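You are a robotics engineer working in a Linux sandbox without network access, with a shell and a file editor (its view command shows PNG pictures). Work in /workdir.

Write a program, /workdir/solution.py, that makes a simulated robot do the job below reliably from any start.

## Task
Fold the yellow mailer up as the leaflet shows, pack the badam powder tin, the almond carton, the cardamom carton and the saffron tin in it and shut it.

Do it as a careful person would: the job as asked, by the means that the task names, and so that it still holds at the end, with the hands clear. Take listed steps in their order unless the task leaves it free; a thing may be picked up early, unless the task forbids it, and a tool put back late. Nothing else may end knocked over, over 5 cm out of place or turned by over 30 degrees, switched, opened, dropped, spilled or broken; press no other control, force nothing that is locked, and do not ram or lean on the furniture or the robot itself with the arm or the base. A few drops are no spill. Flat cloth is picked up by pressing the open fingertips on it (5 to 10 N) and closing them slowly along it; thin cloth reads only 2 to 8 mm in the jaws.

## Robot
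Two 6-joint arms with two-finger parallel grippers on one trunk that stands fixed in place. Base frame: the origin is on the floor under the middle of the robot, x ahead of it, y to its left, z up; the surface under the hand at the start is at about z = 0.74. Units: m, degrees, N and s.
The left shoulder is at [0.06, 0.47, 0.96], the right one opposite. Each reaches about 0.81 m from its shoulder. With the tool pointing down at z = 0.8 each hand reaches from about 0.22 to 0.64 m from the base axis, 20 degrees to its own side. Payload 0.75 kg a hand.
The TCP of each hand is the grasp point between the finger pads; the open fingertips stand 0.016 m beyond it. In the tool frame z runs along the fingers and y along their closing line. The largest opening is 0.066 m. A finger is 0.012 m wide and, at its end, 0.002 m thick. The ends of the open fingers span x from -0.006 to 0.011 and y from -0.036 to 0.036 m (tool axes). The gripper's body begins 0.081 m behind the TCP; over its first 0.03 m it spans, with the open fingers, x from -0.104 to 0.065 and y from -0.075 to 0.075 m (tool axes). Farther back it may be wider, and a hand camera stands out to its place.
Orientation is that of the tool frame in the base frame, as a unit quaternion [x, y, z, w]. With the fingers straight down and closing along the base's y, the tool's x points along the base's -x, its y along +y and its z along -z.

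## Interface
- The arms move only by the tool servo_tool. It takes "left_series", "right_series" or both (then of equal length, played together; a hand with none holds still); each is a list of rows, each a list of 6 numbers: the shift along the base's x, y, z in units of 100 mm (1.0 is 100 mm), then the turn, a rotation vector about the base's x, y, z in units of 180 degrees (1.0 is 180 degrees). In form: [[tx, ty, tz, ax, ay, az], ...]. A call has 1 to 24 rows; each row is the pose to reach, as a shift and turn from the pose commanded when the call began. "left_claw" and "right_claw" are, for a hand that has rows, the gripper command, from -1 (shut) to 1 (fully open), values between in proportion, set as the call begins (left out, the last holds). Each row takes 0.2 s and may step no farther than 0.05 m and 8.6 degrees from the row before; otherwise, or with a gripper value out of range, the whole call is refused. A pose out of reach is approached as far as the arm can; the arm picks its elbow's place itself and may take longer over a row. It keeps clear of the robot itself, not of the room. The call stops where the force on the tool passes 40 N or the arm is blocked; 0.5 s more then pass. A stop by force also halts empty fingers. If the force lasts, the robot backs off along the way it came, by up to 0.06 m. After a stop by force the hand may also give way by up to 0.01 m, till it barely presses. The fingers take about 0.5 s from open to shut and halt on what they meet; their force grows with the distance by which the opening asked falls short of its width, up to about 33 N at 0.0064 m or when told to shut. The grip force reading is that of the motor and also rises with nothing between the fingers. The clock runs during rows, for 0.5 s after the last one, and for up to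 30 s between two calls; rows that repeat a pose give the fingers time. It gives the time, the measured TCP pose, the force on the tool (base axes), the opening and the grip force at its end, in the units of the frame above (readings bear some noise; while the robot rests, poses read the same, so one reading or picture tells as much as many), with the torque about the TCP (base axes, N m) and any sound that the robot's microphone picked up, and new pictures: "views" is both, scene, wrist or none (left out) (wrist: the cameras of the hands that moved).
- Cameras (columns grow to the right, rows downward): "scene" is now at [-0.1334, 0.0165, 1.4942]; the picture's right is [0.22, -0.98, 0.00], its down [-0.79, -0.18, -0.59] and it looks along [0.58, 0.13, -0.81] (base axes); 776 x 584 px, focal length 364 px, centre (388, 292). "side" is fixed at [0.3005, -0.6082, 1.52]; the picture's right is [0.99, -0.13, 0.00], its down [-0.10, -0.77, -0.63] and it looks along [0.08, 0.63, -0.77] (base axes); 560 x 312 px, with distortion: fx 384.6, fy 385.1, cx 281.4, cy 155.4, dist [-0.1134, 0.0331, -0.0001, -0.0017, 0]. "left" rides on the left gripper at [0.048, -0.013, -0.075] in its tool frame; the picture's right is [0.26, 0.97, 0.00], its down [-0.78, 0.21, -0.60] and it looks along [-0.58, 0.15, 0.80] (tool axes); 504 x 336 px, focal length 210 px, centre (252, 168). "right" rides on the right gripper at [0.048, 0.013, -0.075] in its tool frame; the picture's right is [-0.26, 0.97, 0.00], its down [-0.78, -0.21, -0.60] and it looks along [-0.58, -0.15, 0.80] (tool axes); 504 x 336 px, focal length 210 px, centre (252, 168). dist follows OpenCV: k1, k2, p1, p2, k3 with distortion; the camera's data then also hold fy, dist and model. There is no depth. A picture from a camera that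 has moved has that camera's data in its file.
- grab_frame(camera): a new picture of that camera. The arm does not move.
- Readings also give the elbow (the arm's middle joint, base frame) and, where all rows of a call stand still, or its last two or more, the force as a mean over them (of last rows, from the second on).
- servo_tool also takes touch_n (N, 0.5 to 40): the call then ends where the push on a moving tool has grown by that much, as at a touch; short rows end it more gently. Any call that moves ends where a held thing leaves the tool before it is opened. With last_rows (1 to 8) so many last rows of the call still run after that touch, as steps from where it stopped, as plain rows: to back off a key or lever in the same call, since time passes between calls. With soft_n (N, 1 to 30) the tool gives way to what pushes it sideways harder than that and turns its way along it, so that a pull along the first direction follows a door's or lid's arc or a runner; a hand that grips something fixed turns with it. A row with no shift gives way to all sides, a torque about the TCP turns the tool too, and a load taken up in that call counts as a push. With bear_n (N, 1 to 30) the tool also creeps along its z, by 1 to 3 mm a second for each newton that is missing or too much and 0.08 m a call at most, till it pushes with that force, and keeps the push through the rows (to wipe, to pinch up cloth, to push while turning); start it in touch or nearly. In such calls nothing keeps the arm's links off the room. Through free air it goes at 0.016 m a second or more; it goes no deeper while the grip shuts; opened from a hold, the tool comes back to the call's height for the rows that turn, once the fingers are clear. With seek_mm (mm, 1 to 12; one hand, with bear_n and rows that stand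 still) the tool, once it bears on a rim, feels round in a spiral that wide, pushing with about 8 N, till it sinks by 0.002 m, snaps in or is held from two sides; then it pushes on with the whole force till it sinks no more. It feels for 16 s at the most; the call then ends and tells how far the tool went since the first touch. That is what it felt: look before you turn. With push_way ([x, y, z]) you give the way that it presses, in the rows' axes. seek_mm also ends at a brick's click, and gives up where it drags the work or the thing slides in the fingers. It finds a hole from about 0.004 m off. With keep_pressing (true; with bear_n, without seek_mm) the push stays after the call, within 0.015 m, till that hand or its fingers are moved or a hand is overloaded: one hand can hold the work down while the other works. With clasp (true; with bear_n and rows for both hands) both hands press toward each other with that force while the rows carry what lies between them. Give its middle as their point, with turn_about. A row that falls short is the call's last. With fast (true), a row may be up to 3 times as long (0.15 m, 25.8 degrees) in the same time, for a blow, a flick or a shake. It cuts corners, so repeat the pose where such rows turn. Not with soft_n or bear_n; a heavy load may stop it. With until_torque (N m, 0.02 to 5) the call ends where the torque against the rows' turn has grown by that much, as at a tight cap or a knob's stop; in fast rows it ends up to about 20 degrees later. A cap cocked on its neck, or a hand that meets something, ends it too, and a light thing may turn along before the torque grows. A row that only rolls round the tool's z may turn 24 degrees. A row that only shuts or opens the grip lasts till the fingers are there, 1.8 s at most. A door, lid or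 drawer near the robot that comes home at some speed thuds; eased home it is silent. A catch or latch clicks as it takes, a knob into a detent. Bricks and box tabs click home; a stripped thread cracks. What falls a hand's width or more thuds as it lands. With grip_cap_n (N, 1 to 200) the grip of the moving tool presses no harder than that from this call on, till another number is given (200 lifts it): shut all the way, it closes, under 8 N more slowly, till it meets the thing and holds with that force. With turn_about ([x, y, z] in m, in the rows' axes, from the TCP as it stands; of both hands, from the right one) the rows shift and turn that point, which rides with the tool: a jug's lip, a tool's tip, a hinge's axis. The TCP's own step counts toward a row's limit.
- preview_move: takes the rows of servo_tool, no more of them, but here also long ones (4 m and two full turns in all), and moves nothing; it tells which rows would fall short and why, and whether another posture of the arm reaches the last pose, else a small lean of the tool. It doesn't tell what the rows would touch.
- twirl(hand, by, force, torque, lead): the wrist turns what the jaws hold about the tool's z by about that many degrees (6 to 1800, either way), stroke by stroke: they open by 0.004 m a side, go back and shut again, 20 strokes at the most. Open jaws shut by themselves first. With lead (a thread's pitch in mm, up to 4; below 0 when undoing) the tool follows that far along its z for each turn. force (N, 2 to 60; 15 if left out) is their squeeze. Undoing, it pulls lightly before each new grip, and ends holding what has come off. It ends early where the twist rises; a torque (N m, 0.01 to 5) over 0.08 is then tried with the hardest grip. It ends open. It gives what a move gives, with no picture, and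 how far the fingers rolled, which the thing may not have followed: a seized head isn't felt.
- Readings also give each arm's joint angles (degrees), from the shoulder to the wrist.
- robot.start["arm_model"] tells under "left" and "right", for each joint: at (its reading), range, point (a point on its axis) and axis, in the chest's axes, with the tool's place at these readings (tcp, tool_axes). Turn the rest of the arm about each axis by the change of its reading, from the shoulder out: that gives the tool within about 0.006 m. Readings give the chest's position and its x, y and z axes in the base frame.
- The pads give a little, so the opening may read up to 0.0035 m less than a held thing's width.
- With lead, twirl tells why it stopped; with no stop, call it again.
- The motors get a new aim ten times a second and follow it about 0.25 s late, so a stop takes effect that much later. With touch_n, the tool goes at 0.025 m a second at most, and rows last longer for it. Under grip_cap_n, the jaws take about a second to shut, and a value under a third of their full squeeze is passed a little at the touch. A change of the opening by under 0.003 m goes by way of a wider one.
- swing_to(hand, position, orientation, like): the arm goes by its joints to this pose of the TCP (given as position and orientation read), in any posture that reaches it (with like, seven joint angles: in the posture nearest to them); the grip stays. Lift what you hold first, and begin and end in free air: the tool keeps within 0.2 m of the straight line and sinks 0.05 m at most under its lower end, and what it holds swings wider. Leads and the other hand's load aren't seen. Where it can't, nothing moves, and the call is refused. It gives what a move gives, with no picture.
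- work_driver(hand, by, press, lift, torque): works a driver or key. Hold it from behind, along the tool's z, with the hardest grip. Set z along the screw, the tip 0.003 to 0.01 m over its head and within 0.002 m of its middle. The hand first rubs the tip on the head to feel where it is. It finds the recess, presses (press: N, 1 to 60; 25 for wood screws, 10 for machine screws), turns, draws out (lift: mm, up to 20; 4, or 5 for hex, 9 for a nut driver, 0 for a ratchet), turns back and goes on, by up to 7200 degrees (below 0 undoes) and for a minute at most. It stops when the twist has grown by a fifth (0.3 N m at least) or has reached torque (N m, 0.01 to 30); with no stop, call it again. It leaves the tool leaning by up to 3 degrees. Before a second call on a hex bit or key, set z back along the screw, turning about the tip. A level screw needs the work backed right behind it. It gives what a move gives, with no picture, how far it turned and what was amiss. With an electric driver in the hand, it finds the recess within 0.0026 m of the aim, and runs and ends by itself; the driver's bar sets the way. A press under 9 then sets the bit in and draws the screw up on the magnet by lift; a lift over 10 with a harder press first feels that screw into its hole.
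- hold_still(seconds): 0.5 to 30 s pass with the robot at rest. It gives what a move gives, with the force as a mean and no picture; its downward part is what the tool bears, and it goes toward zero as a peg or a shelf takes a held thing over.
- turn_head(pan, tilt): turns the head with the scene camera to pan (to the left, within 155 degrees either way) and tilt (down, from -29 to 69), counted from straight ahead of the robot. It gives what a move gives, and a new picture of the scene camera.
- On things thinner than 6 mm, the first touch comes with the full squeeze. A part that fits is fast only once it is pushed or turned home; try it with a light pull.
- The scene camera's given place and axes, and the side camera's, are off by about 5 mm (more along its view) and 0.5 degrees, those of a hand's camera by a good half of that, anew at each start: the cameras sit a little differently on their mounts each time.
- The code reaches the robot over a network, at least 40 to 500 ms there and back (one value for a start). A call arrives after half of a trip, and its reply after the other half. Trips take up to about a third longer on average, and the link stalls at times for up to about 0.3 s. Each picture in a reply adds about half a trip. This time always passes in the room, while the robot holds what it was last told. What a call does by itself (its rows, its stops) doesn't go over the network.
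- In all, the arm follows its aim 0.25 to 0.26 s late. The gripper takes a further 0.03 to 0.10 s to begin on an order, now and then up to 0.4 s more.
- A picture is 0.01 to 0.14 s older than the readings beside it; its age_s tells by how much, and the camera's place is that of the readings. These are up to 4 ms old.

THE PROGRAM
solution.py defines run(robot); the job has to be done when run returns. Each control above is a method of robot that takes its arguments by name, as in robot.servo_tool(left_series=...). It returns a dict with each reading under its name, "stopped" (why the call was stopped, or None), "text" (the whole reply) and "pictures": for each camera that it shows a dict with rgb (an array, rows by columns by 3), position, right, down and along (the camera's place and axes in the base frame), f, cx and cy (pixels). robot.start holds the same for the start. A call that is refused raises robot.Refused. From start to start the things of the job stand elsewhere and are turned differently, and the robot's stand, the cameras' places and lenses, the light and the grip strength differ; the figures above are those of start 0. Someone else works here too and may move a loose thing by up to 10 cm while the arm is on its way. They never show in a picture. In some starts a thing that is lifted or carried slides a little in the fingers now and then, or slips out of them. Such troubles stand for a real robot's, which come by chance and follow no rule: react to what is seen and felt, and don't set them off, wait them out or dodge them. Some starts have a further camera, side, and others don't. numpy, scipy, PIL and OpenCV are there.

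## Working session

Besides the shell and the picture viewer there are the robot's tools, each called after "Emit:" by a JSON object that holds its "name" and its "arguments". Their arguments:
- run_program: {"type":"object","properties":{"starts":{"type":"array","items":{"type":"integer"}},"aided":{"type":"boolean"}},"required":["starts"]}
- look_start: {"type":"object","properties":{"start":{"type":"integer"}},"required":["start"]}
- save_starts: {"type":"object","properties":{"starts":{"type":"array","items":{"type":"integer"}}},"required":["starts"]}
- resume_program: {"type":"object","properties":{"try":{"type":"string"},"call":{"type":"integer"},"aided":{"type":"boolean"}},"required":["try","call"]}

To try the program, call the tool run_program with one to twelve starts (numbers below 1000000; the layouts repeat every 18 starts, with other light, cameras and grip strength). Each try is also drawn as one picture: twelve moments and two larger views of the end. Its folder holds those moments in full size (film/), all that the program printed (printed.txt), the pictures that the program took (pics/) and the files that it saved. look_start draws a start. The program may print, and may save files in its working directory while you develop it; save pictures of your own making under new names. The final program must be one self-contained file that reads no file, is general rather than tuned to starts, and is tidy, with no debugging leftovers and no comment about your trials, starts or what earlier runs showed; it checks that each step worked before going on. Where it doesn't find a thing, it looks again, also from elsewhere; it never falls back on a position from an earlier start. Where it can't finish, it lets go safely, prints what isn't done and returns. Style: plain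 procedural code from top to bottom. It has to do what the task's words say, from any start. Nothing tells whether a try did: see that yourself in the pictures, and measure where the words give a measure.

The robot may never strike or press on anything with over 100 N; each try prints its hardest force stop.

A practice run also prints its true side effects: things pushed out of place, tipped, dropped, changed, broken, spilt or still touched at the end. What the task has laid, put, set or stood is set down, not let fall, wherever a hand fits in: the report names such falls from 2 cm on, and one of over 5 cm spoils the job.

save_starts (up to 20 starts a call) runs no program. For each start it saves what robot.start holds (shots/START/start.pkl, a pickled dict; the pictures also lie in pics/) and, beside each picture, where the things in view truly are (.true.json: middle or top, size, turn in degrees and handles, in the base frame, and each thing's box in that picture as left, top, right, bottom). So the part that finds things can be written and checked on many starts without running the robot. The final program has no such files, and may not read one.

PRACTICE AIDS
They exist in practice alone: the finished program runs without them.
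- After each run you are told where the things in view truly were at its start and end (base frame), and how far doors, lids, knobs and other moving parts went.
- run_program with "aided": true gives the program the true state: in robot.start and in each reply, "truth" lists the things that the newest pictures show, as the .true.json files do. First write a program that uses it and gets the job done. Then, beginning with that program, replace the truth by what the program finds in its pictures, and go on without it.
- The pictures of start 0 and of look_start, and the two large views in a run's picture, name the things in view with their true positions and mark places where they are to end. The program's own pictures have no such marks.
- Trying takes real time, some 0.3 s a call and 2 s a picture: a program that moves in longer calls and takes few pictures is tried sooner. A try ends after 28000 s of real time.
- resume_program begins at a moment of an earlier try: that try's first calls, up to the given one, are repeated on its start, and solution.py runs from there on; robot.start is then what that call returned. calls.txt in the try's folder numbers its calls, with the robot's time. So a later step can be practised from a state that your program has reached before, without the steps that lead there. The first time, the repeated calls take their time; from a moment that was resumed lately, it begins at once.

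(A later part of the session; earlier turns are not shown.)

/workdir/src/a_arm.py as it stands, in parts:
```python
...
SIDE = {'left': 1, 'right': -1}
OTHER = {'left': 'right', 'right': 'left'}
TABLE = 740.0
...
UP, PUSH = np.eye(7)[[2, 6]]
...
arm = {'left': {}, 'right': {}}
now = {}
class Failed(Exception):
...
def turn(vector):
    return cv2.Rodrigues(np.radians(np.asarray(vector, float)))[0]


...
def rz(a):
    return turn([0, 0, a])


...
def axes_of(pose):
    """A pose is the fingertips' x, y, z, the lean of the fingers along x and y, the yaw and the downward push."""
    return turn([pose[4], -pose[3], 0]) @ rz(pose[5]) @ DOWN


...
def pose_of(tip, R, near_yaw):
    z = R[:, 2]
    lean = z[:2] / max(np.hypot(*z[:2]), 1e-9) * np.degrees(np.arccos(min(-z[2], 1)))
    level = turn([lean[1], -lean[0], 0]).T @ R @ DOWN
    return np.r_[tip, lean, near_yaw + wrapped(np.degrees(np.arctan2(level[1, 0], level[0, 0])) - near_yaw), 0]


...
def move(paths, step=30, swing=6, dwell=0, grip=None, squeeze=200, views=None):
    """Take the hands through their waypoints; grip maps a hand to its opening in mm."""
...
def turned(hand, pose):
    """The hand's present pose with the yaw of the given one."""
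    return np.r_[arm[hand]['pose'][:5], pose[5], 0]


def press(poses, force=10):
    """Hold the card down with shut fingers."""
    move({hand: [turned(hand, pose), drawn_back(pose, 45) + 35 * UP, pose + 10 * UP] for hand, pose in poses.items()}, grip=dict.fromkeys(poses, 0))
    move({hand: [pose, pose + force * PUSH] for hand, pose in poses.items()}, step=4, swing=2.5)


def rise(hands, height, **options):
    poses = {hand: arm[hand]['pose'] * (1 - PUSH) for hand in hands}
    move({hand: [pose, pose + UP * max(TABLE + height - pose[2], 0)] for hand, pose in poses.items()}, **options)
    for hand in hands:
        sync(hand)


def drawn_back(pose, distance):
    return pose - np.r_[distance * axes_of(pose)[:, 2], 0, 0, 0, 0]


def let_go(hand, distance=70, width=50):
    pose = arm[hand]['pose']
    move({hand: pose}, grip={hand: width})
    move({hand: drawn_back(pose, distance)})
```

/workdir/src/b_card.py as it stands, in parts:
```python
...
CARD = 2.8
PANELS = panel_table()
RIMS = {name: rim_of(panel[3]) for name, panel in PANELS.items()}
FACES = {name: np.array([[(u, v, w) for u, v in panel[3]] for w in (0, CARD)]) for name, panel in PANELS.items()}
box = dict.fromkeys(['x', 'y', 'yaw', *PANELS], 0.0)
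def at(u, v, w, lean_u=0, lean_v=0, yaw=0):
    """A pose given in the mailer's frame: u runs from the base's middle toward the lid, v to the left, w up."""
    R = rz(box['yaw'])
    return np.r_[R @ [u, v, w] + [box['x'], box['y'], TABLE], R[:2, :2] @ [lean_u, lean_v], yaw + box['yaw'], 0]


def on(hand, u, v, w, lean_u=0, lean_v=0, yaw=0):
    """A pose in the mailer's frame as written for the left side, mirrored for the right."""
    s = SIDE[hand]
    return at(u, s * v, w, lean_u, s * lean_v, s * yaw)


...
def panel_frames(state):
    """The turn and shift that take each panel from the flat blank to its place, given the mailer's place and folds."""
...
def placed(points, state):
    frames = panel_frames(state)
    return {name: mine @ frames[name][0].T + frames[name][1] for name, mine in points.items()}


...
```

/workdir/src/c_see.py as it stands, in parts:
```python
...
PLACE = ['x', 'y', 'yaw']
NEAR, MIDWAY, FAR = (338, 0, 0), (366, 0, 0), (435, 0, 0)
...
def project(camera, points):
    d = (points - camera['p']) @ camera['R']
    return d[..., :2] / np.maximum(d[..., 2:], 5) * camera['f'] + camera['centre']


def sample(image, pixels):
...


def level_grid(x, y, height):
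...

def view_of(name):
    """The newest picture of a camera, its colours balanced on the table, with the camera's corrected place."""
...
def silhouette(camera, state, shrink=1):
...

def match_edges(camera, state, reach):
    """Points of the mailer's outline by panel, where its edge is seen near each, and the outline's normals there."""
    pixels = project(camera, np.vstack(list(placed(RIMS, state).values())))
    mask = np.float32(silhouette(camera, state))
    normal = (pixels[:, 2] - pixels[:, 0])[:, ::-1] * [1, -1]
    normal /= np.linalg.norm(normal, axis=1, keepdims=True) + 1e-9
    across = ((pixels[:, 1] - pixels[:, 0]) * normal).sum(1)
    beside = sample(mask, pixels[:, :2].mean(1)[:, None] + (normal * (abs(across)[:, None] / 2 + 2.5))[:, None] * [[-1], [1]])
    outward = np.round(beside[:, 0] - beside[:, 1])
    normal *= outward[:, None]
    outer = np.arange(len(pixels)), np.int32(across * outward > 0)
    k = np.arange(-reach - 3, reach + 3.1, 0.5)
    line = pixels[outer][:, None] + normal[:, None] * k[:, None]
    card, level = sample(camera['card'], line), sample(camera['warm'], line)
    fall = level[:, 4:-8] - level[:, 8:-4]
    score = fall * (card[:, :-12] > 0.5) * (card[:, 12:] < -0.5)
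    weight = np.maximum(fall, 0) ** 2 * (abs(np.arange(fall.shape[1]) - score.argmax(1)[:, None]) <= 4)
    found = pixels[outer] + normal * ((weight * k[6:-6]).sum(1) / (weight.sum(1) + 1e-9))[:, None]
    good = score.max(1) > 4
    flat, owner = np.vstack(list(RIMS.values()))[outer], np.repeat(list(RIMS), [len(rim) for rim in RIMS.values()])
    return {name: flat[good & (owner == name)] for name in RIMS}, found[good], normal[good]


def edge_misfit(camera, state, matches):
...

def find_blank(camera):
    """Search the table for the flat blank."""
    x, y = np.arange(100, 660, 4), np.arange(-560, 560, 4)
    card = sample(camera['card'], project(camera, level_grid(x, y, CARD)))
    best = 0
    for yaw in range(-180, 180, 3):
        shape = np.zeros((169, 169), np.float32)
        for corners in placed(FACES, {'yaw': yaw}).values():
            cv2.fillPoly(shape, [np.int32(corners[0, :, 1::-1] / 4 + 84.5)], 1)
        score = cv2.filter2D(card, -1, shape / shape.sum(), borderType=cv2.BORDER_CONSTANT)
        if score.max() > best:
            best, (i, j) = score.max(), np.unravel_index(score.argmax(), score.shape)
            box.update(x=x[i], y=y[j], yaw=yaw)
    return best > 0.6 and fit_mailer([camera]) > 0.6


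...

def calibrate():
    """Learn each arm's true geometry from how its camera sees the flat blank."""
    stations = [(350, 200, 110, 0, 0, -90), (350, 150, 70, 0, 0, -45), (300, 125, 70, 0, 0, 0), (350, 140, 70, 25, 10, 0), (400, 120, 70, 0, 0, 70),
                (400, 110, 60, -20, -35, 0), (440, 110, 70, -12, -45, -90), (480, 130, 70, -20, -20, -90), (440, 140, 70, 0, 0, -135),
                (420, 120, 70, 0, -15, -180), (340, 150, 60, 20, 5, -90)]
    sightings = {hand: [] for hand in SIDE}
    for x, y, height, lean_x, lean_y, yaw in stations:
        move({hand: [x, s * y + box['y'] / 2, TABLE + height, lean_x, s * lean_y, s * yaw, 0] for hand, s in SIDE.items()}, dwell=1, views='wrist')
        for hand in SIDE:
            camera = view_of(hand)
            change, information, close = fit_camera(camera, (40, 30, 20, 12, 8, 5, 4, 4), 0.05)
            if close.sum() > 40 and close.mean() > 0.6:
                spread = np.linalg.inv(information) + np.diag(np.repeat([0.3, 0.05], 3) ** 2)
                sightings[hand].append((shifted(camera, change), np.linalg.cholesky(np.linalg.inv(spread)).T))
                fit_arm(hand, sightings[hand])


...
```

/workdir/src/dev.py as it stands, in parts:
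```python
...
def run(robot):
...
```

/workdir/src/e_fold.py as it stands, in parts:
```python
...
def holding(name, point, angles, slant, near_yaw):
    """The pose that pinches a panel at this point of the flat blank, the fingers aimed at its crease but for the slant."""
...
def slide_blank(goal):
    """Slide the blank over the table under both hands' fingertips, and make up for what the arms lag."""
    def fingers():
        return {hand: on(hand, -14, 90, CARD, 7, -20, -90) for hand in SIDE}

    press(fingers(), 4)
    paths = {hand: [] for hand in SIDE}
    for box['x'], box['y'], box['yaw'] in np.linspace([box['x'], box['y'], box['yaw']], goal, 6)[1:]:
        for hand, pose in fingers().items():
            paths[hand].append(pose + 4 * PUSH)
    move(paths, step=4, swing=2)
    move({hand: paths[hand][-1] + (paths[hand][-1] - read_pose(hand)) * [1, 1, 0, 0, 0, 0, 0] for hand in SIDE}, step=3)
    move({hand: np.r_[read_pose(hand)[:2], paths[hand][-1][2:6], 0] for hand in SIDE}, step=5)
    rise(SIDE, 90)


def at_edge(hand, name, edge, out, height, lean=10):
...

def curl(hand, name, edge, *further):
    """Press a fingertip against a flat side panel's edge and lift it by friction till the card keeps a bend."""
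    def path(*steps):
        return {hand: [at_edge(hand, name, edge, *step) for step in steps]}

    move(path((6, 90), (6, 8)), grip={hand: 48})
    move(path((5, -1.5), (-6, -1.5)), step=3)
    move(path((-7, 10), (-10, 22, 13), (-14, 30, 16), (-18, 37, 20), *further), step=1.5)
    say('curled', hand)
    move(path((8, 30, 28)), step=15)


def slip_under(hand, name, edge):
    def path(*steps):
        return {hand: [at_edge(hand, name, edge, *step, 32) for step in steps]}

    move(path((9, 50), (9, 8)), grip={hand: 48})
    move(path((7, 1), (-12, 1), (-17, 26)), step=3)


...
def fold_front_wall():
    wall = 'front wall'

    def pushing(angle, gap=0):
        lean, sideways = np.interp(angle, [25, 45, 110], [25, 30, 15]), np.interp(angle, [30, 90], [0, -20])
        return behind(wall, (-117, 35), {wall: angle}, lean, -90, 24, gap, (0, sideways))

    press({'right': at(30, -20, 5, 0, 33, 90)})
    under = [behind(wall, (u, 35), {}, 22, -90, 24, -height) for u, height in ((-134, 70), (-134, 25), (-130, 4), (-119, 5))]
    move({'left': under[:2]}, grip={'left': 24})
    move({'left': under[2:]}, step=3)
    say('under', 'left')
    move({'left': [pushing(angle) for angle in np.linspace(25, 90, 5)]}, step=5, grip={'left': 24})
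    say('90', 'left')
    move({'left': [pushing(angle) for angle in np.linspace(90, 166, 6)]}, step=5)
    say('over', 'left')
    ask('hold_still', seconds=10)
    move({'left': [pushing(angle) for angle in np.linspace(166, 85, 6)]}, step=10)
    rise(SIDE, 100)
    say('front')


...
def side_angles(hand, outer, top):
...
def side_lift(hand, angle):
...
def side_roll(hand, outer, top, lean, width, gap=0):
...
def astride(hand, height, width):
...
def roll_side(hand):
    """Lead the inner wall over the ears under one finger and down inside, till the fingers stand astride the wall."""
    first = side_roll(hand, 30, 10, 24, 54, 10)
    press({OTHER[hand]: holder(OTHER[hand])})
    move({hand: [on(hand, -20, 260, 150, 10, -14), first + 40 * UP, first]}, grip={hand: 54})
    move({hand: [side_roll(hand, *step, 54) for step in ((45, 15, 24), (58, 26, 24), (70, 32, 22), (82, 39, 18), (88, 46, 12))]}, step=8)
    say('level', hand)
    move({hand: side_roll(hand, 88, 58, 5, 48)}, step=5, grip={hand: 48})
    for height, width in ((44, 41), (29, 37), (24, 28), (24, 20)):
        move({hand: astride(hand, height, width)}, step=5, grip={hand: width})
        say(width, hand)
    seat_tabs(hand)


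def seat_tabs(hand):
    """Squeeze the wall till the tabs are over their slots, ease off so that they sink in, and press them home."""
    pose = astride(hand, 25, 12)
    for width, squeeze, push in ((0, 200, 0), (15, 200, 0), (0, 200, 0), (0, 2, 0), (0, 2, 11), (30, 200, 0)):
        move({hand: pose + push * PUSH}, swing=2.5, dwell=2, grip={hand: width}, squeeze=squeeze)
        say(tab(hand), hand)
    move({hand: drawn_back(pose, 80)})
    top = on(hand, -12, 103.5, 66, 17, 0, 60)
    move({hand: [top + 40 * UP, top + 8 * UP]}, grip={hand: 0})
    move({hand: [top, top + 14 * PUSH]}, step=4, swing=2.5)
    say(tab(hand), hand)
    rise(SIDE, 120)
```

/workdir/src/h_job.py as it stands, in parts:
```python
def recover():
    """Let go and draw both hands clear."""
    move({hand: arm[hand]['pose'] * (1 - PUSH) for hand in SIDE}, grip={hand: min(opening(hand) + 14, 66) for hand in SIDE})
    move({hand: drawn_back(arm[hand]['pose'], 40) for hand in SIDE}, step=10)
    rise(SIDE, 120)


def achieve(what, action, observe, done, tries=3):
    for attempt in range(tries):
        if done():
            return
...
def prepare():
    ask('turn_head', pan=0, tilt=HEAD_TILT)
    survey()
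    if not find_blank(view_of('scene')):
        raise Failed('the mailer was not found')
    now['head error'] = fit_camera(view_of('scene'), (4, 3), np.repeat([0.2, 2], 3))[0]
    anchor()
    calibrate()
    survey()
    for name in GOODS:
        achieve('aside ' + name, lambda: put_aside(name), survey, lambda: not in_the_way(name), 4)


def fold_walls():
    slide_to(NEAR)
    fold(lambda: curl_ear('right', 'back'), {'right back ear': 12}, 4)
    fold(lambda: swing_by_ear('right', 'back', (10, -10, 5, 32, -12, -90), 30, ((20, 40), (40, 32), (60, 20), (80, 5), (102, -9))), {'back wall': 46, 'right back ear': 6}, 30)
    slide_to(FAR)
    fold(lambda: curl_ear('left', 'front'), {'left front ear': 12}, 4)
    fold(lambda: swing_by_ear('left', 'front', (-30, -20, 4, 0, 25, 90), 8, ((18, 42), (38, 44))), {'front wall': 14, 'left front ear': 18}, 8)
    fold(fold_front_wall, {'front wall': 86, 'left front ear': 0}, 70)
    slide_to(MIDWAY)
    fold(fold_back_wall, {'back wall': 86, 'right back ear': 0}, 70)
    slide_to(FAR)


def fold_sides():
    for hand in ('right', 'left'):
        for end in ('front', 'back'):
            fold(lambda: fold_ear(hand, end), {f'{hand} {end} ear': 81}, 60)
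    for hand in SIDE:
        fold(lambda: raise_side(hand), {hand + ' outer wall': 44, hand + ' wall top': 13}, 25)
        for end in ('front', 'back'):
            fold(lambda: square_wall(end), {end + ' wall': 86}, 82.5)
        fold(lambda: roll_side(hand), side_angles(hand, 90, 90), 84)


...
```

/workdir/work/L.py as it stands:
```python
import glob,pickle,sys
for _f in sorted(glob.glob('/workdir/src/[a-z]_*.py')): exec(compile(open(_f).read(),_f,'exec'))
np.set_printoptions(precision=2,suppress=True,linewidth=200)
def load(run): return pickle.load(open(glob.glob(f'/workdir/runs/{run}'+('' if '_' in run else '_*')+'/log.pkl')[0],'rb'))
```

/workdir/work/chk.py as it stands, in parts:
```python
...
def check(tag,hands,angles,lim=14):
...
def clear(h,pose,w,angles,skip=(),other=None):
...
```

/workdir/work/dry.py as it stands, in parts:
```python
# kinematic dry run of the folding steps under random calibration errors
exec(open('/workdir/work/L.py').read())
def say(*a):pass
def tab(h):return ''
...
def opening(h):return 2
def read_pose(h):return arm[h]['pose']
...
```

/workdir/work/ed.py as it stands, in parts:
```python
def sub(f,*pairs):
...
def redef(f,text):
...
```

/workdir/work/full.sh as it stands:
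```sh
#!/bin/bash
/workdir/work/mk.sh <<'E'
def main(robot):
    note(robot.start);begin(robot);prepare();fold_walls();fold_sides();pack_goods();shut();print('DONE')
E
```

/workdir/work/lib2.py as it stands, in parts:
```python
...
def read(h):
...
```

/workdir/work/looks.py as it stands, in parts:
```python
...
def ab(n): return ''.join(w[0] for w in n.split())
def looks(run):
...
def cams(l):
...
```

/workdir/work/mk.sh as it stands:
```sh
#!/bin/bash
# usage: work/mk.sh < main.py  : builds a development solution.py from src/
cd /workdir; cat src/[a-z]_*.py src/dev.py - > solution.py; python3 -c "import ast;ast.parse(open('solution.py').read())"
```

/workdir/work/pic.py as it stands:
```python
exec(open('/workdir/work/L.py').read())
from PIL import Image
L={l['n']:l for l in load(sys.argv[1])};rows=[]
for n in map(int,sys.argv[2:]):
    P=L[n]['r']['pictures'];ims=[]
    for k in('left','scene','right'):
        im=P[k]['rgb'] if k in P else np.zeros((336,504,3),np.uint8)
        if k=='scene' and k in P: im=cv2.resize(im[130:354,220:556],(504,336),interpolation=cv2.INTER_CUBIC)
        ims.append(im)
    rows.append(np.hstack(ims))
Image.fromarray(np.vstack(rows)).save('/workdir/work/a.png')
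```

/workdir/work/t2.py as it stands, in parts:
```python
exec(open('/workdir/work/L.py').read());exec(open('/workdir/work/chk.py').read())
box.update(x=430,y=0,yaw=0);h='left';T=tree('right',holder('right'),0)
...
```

```bash
cd /workdir
python3 - <<'E'
exec(open('work/ed.py').read())
redef('c_see','''
def find_mailer(camera, yaws):
    """Search the table for the mailer's shape, as it is folded now."""
    x, y = np.arange(100, 660, 4), np.arange(-560, 560, 4)
    card, around = sample(camera['card'], project(camera, level_grid(x, y, CARD))), np.arange(-336, 337, 4)
    best, guess = 0, dict(box)
    for yaw in yaws:
        shape = sample(np.float32(silhouette(camera, dict(guess, yaw=yaw))), project(camera, level_grid(around + guess['x'], around + guess['y'], CARD)))
        score = cv2.filter2D(card, -1, shape / shape.sum(), borderType=cv2.BORDER_CONSTANT)
        if score.max() > best:
            best, (i, j) = score.max(), np.unravel_index(score.argmax(), score.shape)
            box.update(x=x[i], y=y[j], yaw=yaw)
    return fit_mailer([camera]) > 0.6
def in_sight(camera, state, points):
    """Which of these points no panel hides from the camera."""
    seen = np.ones(len(points), bool)
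    for name, (R, t) in panel_frames(state).items():
        eye, mine, corners = (camera['p'] - t) @ R - [0, 0, CARD / 2], (points - t) @ R - [0, 0, CARD / 2], FACES[name][0, :, :2]
        through = (mine + (eye - mine) * mine[:, 2:] / (mine[:, 2:] - eye[2] + 1e-9))[:, :2]
        seen &= ~((mine[:, 2] * np.sign(eye[2]) < -2) & ((through > corners.min(0)) & (through < corners.max(0))).all(1))
    return seen
def agreement(cameras, state):
    """How well the pictures show card where this state has card, and dark lines along its cut edges."""
    edges, total = np.vstack(list(placed(CUT_EDGES, state).values())), 0
    for camera in cameras:
        pixels = project(camera, edges)
        line = pixels[:, :2].mean(1)[:, None] + normals(pixels)[:, None] * [[-3], [0], [3]]
        red, card = np.log(sample(camera['rgb'], line)[..., 0] + 20), sample(camera['card'], line) > 0.5
        darker = np.minimum(((red - red[:, 1:2]) * card).max(1), 0.4) - 0.1 * card.any(1)
        total += darker[in_sight(camera, state, edges[:, :2].mean(1))].sum()
        total += 0.015 * camera['card'][::2, ::2][silhouette(camera, state, 2) > 0].sum()
    return total
def looking(hand):
    return on(hand, -10, 215, 140, 0, -14, -90)
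def look(expected=None):
    """Measure the mailer's place and folds with all three cameras; the folds expected to have changed are searched widely."""
    expected = expected or {}
    move({hand: [np.r_[looking(hand)[:5], arm[hand]['pose'][5], 0], looking(hand)] for hand in SIDE}, dwell=1, views='both', grip=dict.fromkeys(SIDE, 66))
    measure([view_of(name) for name in ('scene', *SIDE)], expected)
    seen(now['quality'])
def measure(cameras, expected):
    before = dict(box)
    box.update(expected)
    if fit_mailer(cameras[:1], (16, 8, 4)) < 0.6 and not find_mailer(cameras[0], before['yaw'] + np.arange(-45, 46, 3)):
        box.update({key: before[key] for key in PLACE})
    fit_mailer(cameras, (10, 5))
    if expected:
        stages = [{name: before[name] + share * (angle - before[name]) for name, angle in expected.items()} for share in np.linspace(0, 1.2, 37)]
        box.update(max(stages, key=lambda stage: agreement(cameras, {**box, **stage})))
    for name in PANELS:
        reach = 40 if name in expected else 8 if box[name] else 0
        for changes in (np.arange(-reach, reach + 1, 4), np.arange(-2, 3)) if reach else ():
            box[name] += max(changes, key=lambda change: agreement(cameras, {**box, name: box[name] + change}) - 0.05 * abs(change))
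    now['quality'] = fit_mailer(cameras, (4, 3))
''')
redef('c_see','''
def fit_mailer(cameras, reaches=(8, 5, 3, 3)):
    """Fit the mailer's place to the edges seen; gives the share of them that it explains."""
    def misfit(place):
        state = dict(box, **dict(zip(PLACE, place)))
        return np.concatenate([0.01 * (place - first)] + [edge_misfit(camera, state, mine) for camera, mine in zip(cameras, matches)])

    for reach in reaches:
        first, matches = [box[key] for key in PLACE], [match_edges(camera, box, reach) for camera in cameras]
        fit = least_squares(misfit, first, loss='cauchy', f_scale=reach / 5, max_nfev=8)
        box.update(zip(PLACE, fit.x))
    return (abs(fit.fun[3:]) < 1).sum() / max(len(fit.fun), 80)
''')
import re
s=open('src/c_see.py').read()
for n in('find_blank','overlap'): s=re.sub(r'(?ms)^def %s\(.*?(?=^def )'%n,'',s)
open('src/c_see.py','w').write(s)
sub('c_see',("""    normal = (pixels[:, 2] - pixels[:, 0])[:, ::-1] * [1, -1]
    normal /= np.linalg.norm(normal, axis=1, keepdims=True) + 1e-9
""","    normal = normals(pixels)\n"),("def match_edges",'''def normals(rim):
    across = (rim[:, 2] - rim[:, 0])[:, ::-1] * [1, -1]
    return across / (np.linalg.norm(across, axis=1, keepdims=True) + 1e-9)


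def match_edges'''))
sub('b_card',("FACES = ","CUT_EDGES = {name: rim[(rim[:, 0, :2] - PANELS[name][1]) @ PANELS[name][2] > 1] for name, rim in RIMS.items() if name.endswith(('ear', 'wing', 'flap', 'front wall', 'inner wall'))}\nFACES = "))
sub('h_job',("    if not find_blank(view_of('scene')):","    box.update(zip(PLACE, NEAR))\n    if not find_mailer(view_of('scene'), range(-180, 180, 3)):"))
E
cat > work/t1.py <<'E'
exec(open('/workdir/work/looks.py').read())
EXP={'right back ear':[{'right back ear':12},{'right back ear':81}],'back wall':[{'back wall':46,'right back ear':6},{'back wall':86,'right back ear':-2,'left back ear':-7},{'back wall':86}],'left front ear':[{'left front ear':12},{'left front ear':81}],
'front wall':[{'front wall':16,'left front ear':20},{'front wall':86,'left front ear':-15,'right front ear':-15},{'front wall':86}],'right front ear':[{'right front ear':81}],'left back ear':[{'left back ear':81}]}
for run in['069_start0','069_start10']:
  E=copy.deepcopy(EXP);R={'left outer wall':42,'left wall top':6,'left inner wall':18};E['left outer wall']=[R]*3 if run[-2]=='t' else [R]+[side_angles('left',90,90)]*3
  folds=dict.fromkeys(PANELS,0.)
  for l,T in looks(run):
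    C=cams(l);ref=np.array([box[k] for k in PLACE]);box.update(folds);box['x']+=6;box['yaw']+=2;t=time.time()
    measure(C,E[l['tag']].pop(0) if l['tag'] in E else {});folds={k:box[k] for k in PANELS}
    print(l['n'],l['tag'],'%.1fs q%.2f'%(time.time()-t,now['quality']),(np.array([box[k] for k in PLACE])-ref).round(1),*['%s %.0f/%.0f'%(ab(k),box[k],v[0]) for k,v in T.items() if v[1]>l['n']-3 and abs(box[k]-v[0])>3])
E
time python3 work/t1.py
```

```text
69 slide 338 0.1s q0.97 [-0.  -0.1  0. ]
76 slide 338 0.1s q0.97 [ 0.  0. -0.]
85 right back ear 0.4s q0.95 [-0.  0. -0.] rbe 11/8
98 back wall 0.5s q0.81 [0.5 0.  0. ]
106 slide 435 0.2s q0.76 [ 0.3 -0.1  0. ] rbe 7/4
115 left front ear 0.5s q0.74 [ 0.2 -0.3  0.1] rbe 7/4
127 front wall 0.6s q0.72 [ 0.5 -0.4 -0. ] rbe 7/4
139 front wall 0.7s q0.64 [ 1.3 -0.3 -0. ] rbe 7/4
147 slide 366 0.3s q0.61 [ 1.  -0.3  0. ] rbe 7/3
154 slide 366 0.3s q0.67 [ 1.1 -0.3  0. ] rbe 8/3
170 back wall 0.8s q0.74 [0.5 0.  0. ] lbe -3/-7
177 slide 435 0.4s q0.75 [0.9 0.1 0. ] lbe -2/-7 fw 61/64
189 right front ear 0.6s q0.60 [ 1.4  0.1 -0.1] lbe -3/-7
201 right back ear 0.6s q0.65 [ 1.3  0.1 -0.1] lbe -2/-7
213 left front ear 0.6s q0.69 [1.1 0.6 0. ] lbe -2/-7
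225 left back ear 0.6s q0.65 [1.1 0.  0. ]
241 left outer wall 0.9s q0.70 [ 0.8 -0.3  0.2] fw 58/62
257 left outer wall 0.9s q0.67 [ 0.8 -0.2  0.2] bw 81/77 fw 58/62
273 left outer wall 0.9s q0.69 [ 0.8 -0.2  0.2] fw 58/62
55 slide 338 0.1s q0.94 [ 0.2 -0.1  0. ]
62 slide 338 0.1s q0.97 [ 0.3 -0.   0. ]
71 right back ear 0.4s q0.95 [ 0.4 -0.1  0. ]
84 back wall 0.5s q0.82 [ 0.3 -0.1 -0.1] bw 50/46
92 slide 435 0.2s q0.79 [ 0.2 -0.3 -0.1]
101 left front ear 0.5s q0.74 [ 0.2 -0.4  0. ] rbe 9/4 bw 45/41
113 front wall 0.6s q0.71 [ 0.9 -0.4 -0. ] rbe 8/4 bw 44/41
123 front wall 0.7s q0.68 [ 1.3 -0.2  0. ] rbe 9/4
130 slide 366 0.3s q0.71 [ 1.3 -0.4  0. ] rbe 9/4
137 slide 366 0.3s q0.73 [ 1.3 -0.3  0. ] rbe 9/4
153 back wall 0.8s q0.78 [ 0.6 -0.6  0.2] lbe -1/-7
160 slide 435 0.4s q0.79 [ 0.8 -0.   0. ] lbe -1/-7
172 right front ear 0.6s q0.75 [ 1.4 -0.2  0.1] rfe -8/84 lbe -3/-7
184 right back ear 0.6s q0.70 [ 1.5 -0.1  0.1] rfe -8/84 bw 80/76 lbe -2/-7
196 left front ear 0.6s q0.69 [ 1.5 -0.   0. ] rfe -8/84
208 left back ear 0.6s q0.71 [1.4 0.  0. ] rfe -9/84 bw 80/76
224 left outer wall 0.9s q0.73 [ 1.8  0.3 -0.2] rfe -7/84 bw 80/76
234 front wall 0.8s q0.65 [ 1.9  1.1 -0.2] rbe 75/78 lfe 73/86 rfe -4/84 bw 81/76
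244 back wall 0.8s q0.79 [1.  1.7 0.1] lfe 74/86 rfe -4/84
269 left outer wall 0.9s q0.64 [1.5 3.1 0. ] low 53/49 lwt 55/42 lfe 73/84 liw 54/64 rfe -5/84 lbe 72/82
285 left outer wall 0.9s q0.81 [1.  0.2 0. ] lwt 57/42 lfe 72/84 liw 55/64 rfe -4/83 lbe 72/83
307 left outer wall 1.0s q0.74 [0.4 1.8 0. ] lwt 47/39 lfe 71/87 liw 55/65 rfe -7/83 lbe 66/82
real	0m24.335s
user	0m24.409s
sys	0m0.080s
```

```bash
cd /workdir; python3 - <<'E'
exec(open('work/ed.py').read())
redef('c_see','''
def agreement(cameras, state):
    """How well the pictures show card where this state has card, and dark lines where its cut edges cross card."""
    edges, total = np.vstack(list(placed(CUT_EDGES, state).values())), 0
    for camera in cameras:
        pixels = project(camera, edges)
        line = pixels[:, :2].mean(1)[:, None] + normals(pixels)[:, None] * [[-3], [0], [3]]
        red, on_card = np.log(sample(camera['rgb'], line)[..., 0] + 20), (sample(camera['card'], line)[:, ::2] > 0.5).all(1)
        darker = np.minimum(red.max(1) - red[:, 1], 0.4) - 0.1
        total += darker[on_card & in_sight(camera, state, edges[:, :2].mean(1))].sum()
        total += 0.015 * camera['card'][::2, ::2][silhouette(camera, state, 2) > 0].sum()
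    return total
def fit_mailer(cameras, reaches=(8, 5, 3, 3), folds=()):
    """Fit the mailer's place and these folds to its outline; gives the share of the outline that is explained."""
    names = PLACE + list(folds)
    first = np.array([box[name] for name in names])
    hold = np.r_[0.01, 0.01, 0.01, np.full(len(folds), 0.3)]

    def misfit(values):
        state = dict(box, **dict(zip(names, values)))
        return np.concatenate([(values - first) * hold] + [edge_misfit(camera, state, mine) for camera, mine in zip(cameras, matches)])

    for reach in reaches:
        matches = [match_edges(camera, box, reach) for camera in cameras]
        fit = least_squares(misfit, [box[name] for name in names], loss='cauchy', f_scale=reach / 5, max_nfev=8)
        box.update(zip(names, fit.x))
    return (abs(fit.fun[len(names):]) < 1).sum() / max(len(fit.fun) - len(names), 80)
def scan_fold(cameras, name, reach):
    for changes in (np.arange(-reach, reach + 1, 3), (-1, 0, 1)):
        box[name] += max(changes, key=lambda change: agreement(cameras, {**box, name: box[name] + change}) - 0.05 * abs(change))
def measure(cameras, expected):
    before = dict(box)
    box.update(expected)
    if fit_mailer(cameras[:1], (16, 8, 4)) < 0.5 and not find_mailer(cameras[0], before['yaw'] + np.arange(-45, 46, 3)):
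        box.update({key: before[key] for key in PLACE})
    fit_mailer(cameras, (10, 5))
    stages = [{name: before[name] + share * (angle - before[name]) for name, angle in expected.items()} for share in np.linspace(0, 1.2, 37)]
    box.update(max(stages, key=lambda stage: agreement(cameras, {**box, **stage})))
    for name in expected:
        scan_fold(cameras, name, 39)
    now['quality'] = fit_mailer(cameras, (10, 6, 4, 3), [name for name in PANELS if box[name]])
    for name, panel in PANELS.items():
        if name.endswith('ear') and box[panel[0]] > 60:
            scan_fold(cameras, name, 15)
''')
E
time python3 work/t1.py
```

```text
69 slide 338 0.3s q0.98 [-0.  -0.1  0. ]
76 slide 338 0.3s q0.98 [ 0. -0. -0.]
85 right back ear 0.4s q0.98 [ 0.1 -0.  -0. ]
98 back wall 0.6s q0.95 [0.2 0.  0. ]
106 slide 435 0.3s q0.96 [ 0.  -0.1 -0. ]
115 left front ear 0.5s q0.95 [-0.  -0.1  0. ]
127 front wall 0.6s q0.95 [ 0.1 -0.1 -0. ]
139 front wall 0.9s q0.92 [ 0.3 -0.1  0. ]
147 slide 366 0.5s q0.92 [ 0.4 -0.   0. ]
154 slide 366 0.5s q0.92 [ 0.4 -0.1 -0. ]
170 back wall 1.0s q0.85 [0.5 0.  0. ] lbe -2/-7
177 slide 435 0.6s q0.92 [0.5 0.  0. ] lbe -2/-7
189 right front ear 0.8s q0.89 [ 0.6 -0.   0. ] lbe -1/-7
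201 right back ear 0.8s q0.88 [0.5 0.3 0. ] lbe -1/-7
213 left front ear 0.8s q0.86 [0.7 0.3 0. ] lbe -2/-7
225 left back ear 0.8s q0.90 [0.5 0.1 0. ]
241 left outer wall 1.1s q0.89 [ 0.5 -0.1  0. ]
257 left outer wall 1.1s q0.88 [ 0.2 -0.1  0.1] lwt -5/0
273 left outer wall 1.0s q0.90 [ 0.2 -0.1  0.1] lwt -6/-0
55 slide 338 0.3s q0.95 [ 0.2 -0.   0. ]
62 slide 338 0.3s q0.98 [ 0.3 -0.   0. ]
71 right back ear 0.4s q0.97 [ 0.3 -0.   0. ]
84 back wall 0.6s q0.94 [-0.1 -0.  -0. ]
92 slide 435 0.3s q0.93 [-0.2 -0.1  0. ]
101 left front ear 0.5s q0.95 [-0.1 -0.1  0. ]
113 front wall 0.7s q0.93 [-0. -0. -0.]
123 front wall 1.0s q0.88 [-0.1 -0.  -0. ]
130 slide 366 0.5s q0.91 [ 0.2 -0.2  0.1]
137 slide 366 0.5s q0.92 [ 0.1 -0.2  0.1]
153 back wall 1.1s q0.88 [-0.  -0.4  0.3] lbe -2/-7
160 slide 435 0.7s q0.93 [ 0.4 -0.   0.1] lbe -1/-7
172 right front ear 0.9s q0.93 [ 0.6 -0.   0.1] lbe -4/-7
184 right back ear 0.9s q0.92 [ 0.3 -0.   0.1]
196 left front ear 0.8s q0.94 [0.4 0.  0.1]
208 left back ear 0.8s q0.91 [ 0.2  0.1 -0. ]
224 left outer wall 1.2s q0.94 [ 0.1 -0.1  0.1] lwt 13/6 liw 14/18
234 front wall 0.9s q0.92 [ 0.  -0.2  0.1] lwt 15/6 liw 10/18
244 back wall 0.9s q0.92 [0.2 0.  0.2] lwt 18/6 liw 6/18
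269 left outer wall 1.2s q0.91 [ 0.1 -0.1  0.2] lwt 50/42 lfe 97/84 liw 56/64 rfe 80/84
285 left outer wall 1.2s q0.92 [ 0.1 -0.   0.2] lwt 50/42 lfe 98/84 liw 55/64 lbe 69/83
307 left outer wall 1.2s q0.91 [0.2 0.5 0.1] lwt 49/39 lfe 92/87 liw 56/65 lbe 69/82
real	0m31.131s
user	0m33.179s
sys	0m0.096s
```

```bash
cd /workdir; python3 - <<'E'
exec(open('work/ed.py').read())
sub('c_see',("[name for name in PANELS if box[name]])","[name for name in PANELS if box[name] and not name.endswith('top')])"),
("    for name in expected:\n        scan_fold(cameras, name, 39)","    for name in expected:\n        if not name.endswith('top'):\n            scan_fold(cameras, name, 39)"),
("""dwell=1, views='wrist')
        for hand in SIDE:
            camera = view_of(hand)
""","""dwell=1, views='both')
        for hand in SIDE if blank_lies_still() else ():
            camera = view_of(hand)
"""),
("def calibrate():",'''def blank_lies_still():
    camera, before = view_of('scene'), dict(box)
    if fit_mailer([camera]) > 0.6 and max(abs(box[key] - before[key]) for key in PLACE) < 1.5:
        box.update(before)
    elif not find_mailer(camera, before['yaw'] + np.arange(-45, 46, 3)):
        box.update(before)
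    return box == before


def calibrate():'''))
sub('e_fold',("""        return {hand: on(hand, -14, 90, CARD, 7, -20, -90) for hand in SIDE}

    press(fingers(), 4)""","""        u, lean = (-14, 7) if box['back wall'] > 10 else (55, 0)
        return {hand: on(hand, u, 90, CARD + 1.5, lean, -20, -90) for hand in SIDE}

    press(fingers(), 6)"""),("pose + 4 * PUSH)\n    move(paths","pose + 6 * PUSH)\n    move(paths"),
("path((5, -1.5), (-6, -1.5))","path((5, -0.5), (-6, -0.5))"),("path((7, 1), (-12, 1), (-17, 26))","path((7, 2), (-12, 2), (-17, 26))"),
("at(30, -20, 5, 0, 33, 90)","at(40, -20, 5, 3, 33, 90)"),("166, 6)","158, 6)"),("linspace(166, 85","linspace(158, 85"))
redef('e_fold','''
def tilting(hand, angle):
    """The pose in which the other hand, pinching the front wall, has rolled the mailer over the far side flap's edge."""
    s = SIDE[hand]
    pose = holding('front wall', (-110, -60 * s), {'front wall': box['front wall']}, 15 * s, -90 * s)
    pivot, R = at(0, -238 * s, 0)[:3], turn(rz(box['yaw'])[:, 0] * s * angle)
    return pose_of(pivot + R @ (pose[:3] - pivot), R @ axes_of(pose), pose[5])
def raise_side(hand):
    """Tilt the mailer so that a finger gets under the side flap, and swing the flap up."""
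    other, flap, edge = OTHER[hand], hand + ' inner wall', (-10, 238.3 * SIDE[hand])
    level, beside = tilting(hand, 0), [at_edge(hand, flap, edge, 12, height, 32) for height in (60, 8)]
    move({other: [turned(other, level), drawn_back(level, 70), drawn_back(level, 40)], hand: [turned(hand, beside[0]), *beside]}, grip={other: 30, hand: 48})
    move({other: level}, step=10)
    move({other: level}, grip={other: 0})
    say('wall', other)
    move({other: tilting(hand, 5)}, step=4)
    say('tilted', other)
    move({hand: [at_edge(hand, flap, edge, out, 3, 32) for out in (8, -9)]}, step=4)
    move({other: [level, level + 6 * PUSH]}, step=4, swing=2.5)
    say('under', hand, other)
    move({hand: at_edge(hand, flap, edge, -17, 26, 32)}, step=4)
    move({hand: [side_lift(hand, angle) for angle in np.linspace(14, 76, 8)]}, step=8)
    say('lifted', hand, other)
    move({hand: [side_lift(hand, angle) for angle in (70, 55, 40)] + [drawn_back(side_lift(hand, 40), 50)]}, step=15)
    move({other: level})
    let_go(other, 50, 30)
    rise(SIDE, 120)
def seat_tabs(hand):
    """Squeeze the wall till the tabs are over their slots, stroke it down with a light grip till they click, and press them home."""
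    pose, clicks = astride(hand, 32, 12), now['clicks'] + 2
    for attempt in range(4):
        for width, squeeze in ((15, 200), (0, 200), (0, 2)):
            move({hand: pose}, step=5, dwell=2, grip={hand: width}, squeeze=squeeze)
        say(tab(hand), hand)
        for depth in range(6, 27, 4):
            if now['clicks'] < clicks:
                move({hand: pose - depth * UP}, step=2)
                say(tab(hand), hand)
        if now['clicks'] >= clicks:
            break
    move({hand: read_pose(hand)}, step=5, grip={hand: 30})
    move({hand: drawn_back(pose, 70)})
    if now['clicks'] < clicks:
        raise Failed(f'the {hand} tabs did not click')
    top = on(hand, -12, 103.5, 66, 17, 0, 60)
    move({hand: [top + 40 * UP, top + 8 * UP]}, grip={hand: 0})
    move({hand: [top, top + 12 * PUSH]}, step=4, swing=2.5)
    say(tab(hand), hand)
    rise(SIDE, 120)
''')
sub('e_fold',("def seat_tabs(hand):","def seat_tabs(hand, clicks):"),("pose, clicks = astride(hand, 32, 12), now['clicks'] + 2","pose = astride(hand, 32, 12)"),
("    seat_tabs(hand)\n","    seat_tabs(hand, clicks)\n"),("    first = side_roll(hand, 30, 10, 24, 54, 10)","    first, clicks = side_roll(hand, 30, 10, 24, 54, 10), now['clicks'] + 2"),
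("(24, 28), (24, 20)):","(25, 28), (27, 20)):"),("        say(width, hand)\n","        say(width, hand)\n    move({hand: astride(hand, 30, 12)}, step=5, grip={hand: 0})\n"),
("def curl(hand, name, edge, *further):","def curl(hand, name, edge):"),("(-18, 37, 20), *further)","(-18, 37, 20))"))
redef('h_job','''
def recover():
    """Let go and draw both hands clear."""
    for hand in SIDE:
        for back, up in ((0, 0), (40, 0), (0, 120)):
            pose = drawn_back(arm[hand]['pose'] * (1 - PUSH), back)
            with suppress(Failed):
                move({hand: pose + UP * max(TABLE + up - pose[2], 0)}, step=12, grip={hand: min(opening(hand) + 14, 66)} if back == up else None)
    rise(SIDE, 120)
''')
sub('a_arm',("import re\n","import re\nfrom contextlib import suppress\n"))
sub('h_job',("{'front wall': 86, 'left front ear': 0}, 70)","{'front wall': 86, 'left front ear': -12, 'right front ear': -12}, 60)"),("{'back wall': 86, 'right back ear': 0}","{'back wall': 86, 'right back ear': -2, 'left back ear': -5}"),
("{hand + ' outer wall': 44, hand + ' wall top': 13}","{hand + ' outer wall': 42, hand + ' wall top': 6, hand + ' inner wall': 15}"),("{'front wall': 14, 'left front ear': 18}","{'front wall': 17, 'left front ear': 21}"))
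exec(open('work/L.py').read());exec(open('work/chk.py').read())
box.update({'x':435,'front wall':80})
A={'front wall':80,'back wall':77,**{f'{h} {e} ear':80 for h in SIDE for e in('front','back')}}
for h in SIDE:
  o=OTHER[h]
  print(tilting(h,0),tilting(h,5))
  for a in (14,50,65,76):
    check(f'{h} {a}',{o:(tilting(h,0),2),h:(side_lift(h,a),48)},{**A,**side_angles(h,a,a/2)})
box.update(x=435)
check('fw',{'right':(at(40,-20,5,3,33,90),0)},{'back wall':46,'front wall':150})
for x,y,yaw in((301,-82,-30),(301,50,30),(323,-87,-30)):
    box.update(x=x,y=y,yaw=yaw);check('slide',{h:(on(h,55,90,4,0,-20,-90),0) for h in SIDE},{});check('look',{h:(looking(h),66) for h in SIDE},{})
E
cat work/dry.py
```

```text
[360.95 -60.   784.24   9.77  15.08 -88.68   0.  ] [360.95 -64.53 799.58   9.86  20.03 -89.11   0.  ]
left 14 r.fing-fw:-0 l.fing-liw:-1
left 50 r.fing-fw:-0 l.fing-liw:-1
left 65 r.fing-fw:-0 l.fing-liw:-1
left 76 r.fing-fw:-0 l.fing-liw:-1
[360.95  60.   784.24   9.77 -15.08  88.68   0.  ] [360.95  64.53 799.58   9.86 -20.03  89.11   0.  ]
right 14 l.fing-fw:-0 r.fing-riw:-1
right 50 l.fing-fw:-0 r.fing-riw:-1
right 65 l.fing-fw:-0 r.fing-riw:-1
right 76 l.fing-fw:-0 r.fing-riw:-1
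fw 
slide r:r303 q[ 32.   9. -44.]
look 
slide l:r327 q[ 18.  10. -27.]
look 
slide l:r592 q[ 20.  71. -77.] r:r315 q[ 32.  11. -48.]
look 
# kinematic dry run of the folding steps under random calibration errors
exec(open('/workdir/work/L.py').read())
def say(*a):pass
def tab(h):return ''
Q=[]
def move(paths,**k):
    rows=rows_through({h:np.vstack([arm[h]['pose'],p]) for h,p in paths.items()},30,8)
    for h in rows: arm[h].update(rows[h][-1]);Q.extend(np.r_[r['q'],SIDE[h],in_box(r['pose']),r['pose'][3:6]] for r in rows[h])
def ask(*a,**k):pass
def sync(h):pass
def opening(h):return 2
def read_pose(h):return arm[h]['pose']
now['clicks']=0
S=[('slide',338,lambda:slide_blank((405,0,0))),('curlb',338,lambda:curl_ear('right','back')),('swingb',338,lambda:swing_by_ear('right','back',(10,-10,5,32,-12,-90),30,((20,40),(40,32),(60,20),(80,5),(102,-9)))),
('curlf',405,lambda:curl_ear('left','front')),('swingf',405,lambda:swing_by_ear('left','front',(-30,-20,4,0,25,90),8,((18,42),(38,44)))),('front',405,fold_front_wall),('back',405,fold_back_wall),
('earf',435,lambda:fold_ear('left','front')),('earb',435,lambda:fold_ear('left','back')),('raise',435,lambda:raise_side('left')),('sqf',435,lambda:square_wall('front')),('sqb',435,lambda:square_wall('back')),('roll',435,lambda:roll_side('left')),('flap',435,crease_flap),('lid',435,lambda:(tuck_wings(),shut_lid()))]
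rng=np.random.default_rng(0)
for name,x,f in S:
    if sys.argv[1:] and name not in sys.argv: continue
    out=[];fails=[]
    for k in range(12):
        box.update(x=x+rng.uniform(-9,9),y=rng.uniform(-8,8),yaw=rng.uniform(-3,3));box.update({'back wall':46 if name=='back' else 78,'front wall':78});Q.clear()
        for h in SIDE:
            arm[h].update(errors=rng.normal(size=15)*ERROR_SPREAD*.8,pose=looking(h),play=np.zeros(6));q=joints_for(h,looking(h));arm[h].update(q=q,sent=forward(h,q)[:2])
        try: f();q=np.array(Q);out.append([q[:,2].min(),-abs(q[:,3]).max(),q[:,4].min(),-q[:,4].max(),-abs(q[:,5]).max()])
        except Failed as e: fails.append(str(e))
    print(name,abs(np.min(out,0)).round() if out else '',len(fails),fails[:1],q[q[:,4].argmin()][6:].round())
```

```bash
cd /workdir; python3 - <<'E'
exec(open('work/ed.py').read())
sub('e_fold',("""        u, lean = (-14, 7) if box['back wall'] > 10 else (55, 0)
        return {hand: on(hand, u, 90, CARD + 1.5, lean, -20, -90) for hand in SIDE}
""","""        pose = (-14, 90, 4, 7, -20, -90) if box['back wall'] > 10 else (55, 135, 3.5, 0, -8, -90)
        return {hand: on(hand, *pose) for hand in SIDE}
"""))
exec(open('work/L.py').read());exec(open('work/chk.py').read())
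for x,y,yaw in((301,-82,-30),(301,50,30),(323,-87,-30),(350,-87,-30),(350,50,30),(301,50,-30)):
    box.update(x=x,y=y,yaw=yaw);check('slide',{h:(on(h,55,135,4,0,-8,-90),0) for h in SIDE},{})
E
sed -i "s/^now\['clicks'\]=0/now['clicks']=0\nseat=seat_tabs\ndef seat_tabs(h,c): seat(h,0)/; s/('back',405/('back',366/; s/('curlf',405/('curlf',435/; s/('swingf',405/('swingf',435/; s/('front',405/('front',435/" work/dry.py; python3 work/dry.py; work/full.sh
```

```text
slide l.fing-low:1 r.fing-row:1
slide l.fing-low:1 r.fing-row:1
slide l:r592 q[  8.  75. -73.] l.fing-low:1 r.fing-row:1
slide l:UNREACH l.fing-low:1 r.fing-row:1
slide l.fing-low:1 r:r584 q[  8.  72. -78.] r.fing-row:1
slide l.fing-low:1 r.fing-row:1
slide [91. 33. 14. 56. 71.] 0 [] [  1. -14.  90.   4.   8. -20. -89.]
curlb [68. 46. 33. 61. 70.] 0 [] [  -1.   96. -152.   42.    0.   28.   -1.]
swingb [ 45. 103.  30.  85. 167.] 0 [] [  1. -12.  80. 101.  20. -12. -89.]
curlf [89. 59. 22. 59. 73.] 0 [] [  1. -96. 152.  42.   0. -28.   0.]
swingf [ 67. 125.  23.  76.  77.] 0 [] [  1. -97. 129.  35.   3. -37.   2.]
front [60. 43. 17. 64. 84.] 0 [] [  1. -56.  35.  56.  20. -20. -90.]
back [ 47. 136.  24.  92. 146.] 0 [] [  1. -30. 195.   5.  -1. -35. -91.]
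earf [ 77.  34.   9.  61. 145.] 0 [] [   1. -100.  141.   26.    8.  -20.   90.]
earb [ 50. 146.  16.  78. 135.] 0 [] [  1.  35.  76.  36.  25. -43.  89.]
raise [ 89.  56.  18.  62. 148.] 0 [] [ -1. -76. -65.  59.  11.  20. -87.]
sqf [ 73.  21.  20.  62. 151.] 0 [] [  1. -89.  45.  48.  11. -20.  88.]
sqb [ 38.  51.  36.  89. 142.] 0 [] [ -1. -14. -55.   3.   7.  12. -89.]
roll [ 72.  58.   9.  62. 143.] 0 [] [  1. -22. 228.  49.  16. -25.  -2.]
flap [ 67. 161.  22.  83. 119.] 0 [] [  1.  59.  64. 213.  29. -60.  68.]
lid [ 40. 111.  17.  89. 156.] 0 [] [  1.  41. 122. 149.  29. -22. -34.]
```

```bash
cd /workdir; python3 - <<'E'
exec(open('work/ed.py').read())
sub('e_fold',("""    def fingers():
        pose = (-14, 90, 4, 7, -20, -90) if box['back wall'] > 10 else (55, 135, 3.5, 0, -8, -90)
        return {hand: on(hand, *pose) for hand in SIDE}
""","""    flat = box['back wall'] < 10
    spots = {hand: (15 + 1.5 * s * box['yaw'], 130, 3.5, 0, -8, -90) if flat else (-14, 90, 4, 7, -20, -90) for hand, s in SIDE.items()}

    def fingers():
        return {hand: on(hand, *spots[hand]) for hand in SIDE}
"""))
exec(open('work/L.py').read());exec(open('work/chk.py').read())
for x,y,yaw in((301,-82,-30),(301,50,30),(350,-87,-30),(350,50,30),(301,50,-30),(301,-87,0)):
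    box.update(x=x,y=y,yaw=yaw);check('slide',{h:(on(h,15+1.5*s*yaw,130,6,0,-8,-90),0) for h,s in SIDE.items()},{})
E
work/full.sh
```

```text
slide l.fing-low:3 r.fing-row:3
slide l.fing-low:3 r.fing-row:3
slide l.fing-low:3 r.fing-row:3
slide l.fing-low:3 r.fing-row:3
slide l.fing-low:3 r.fing-row:3
slide l.fing-low:3 r.fing-row:3
```

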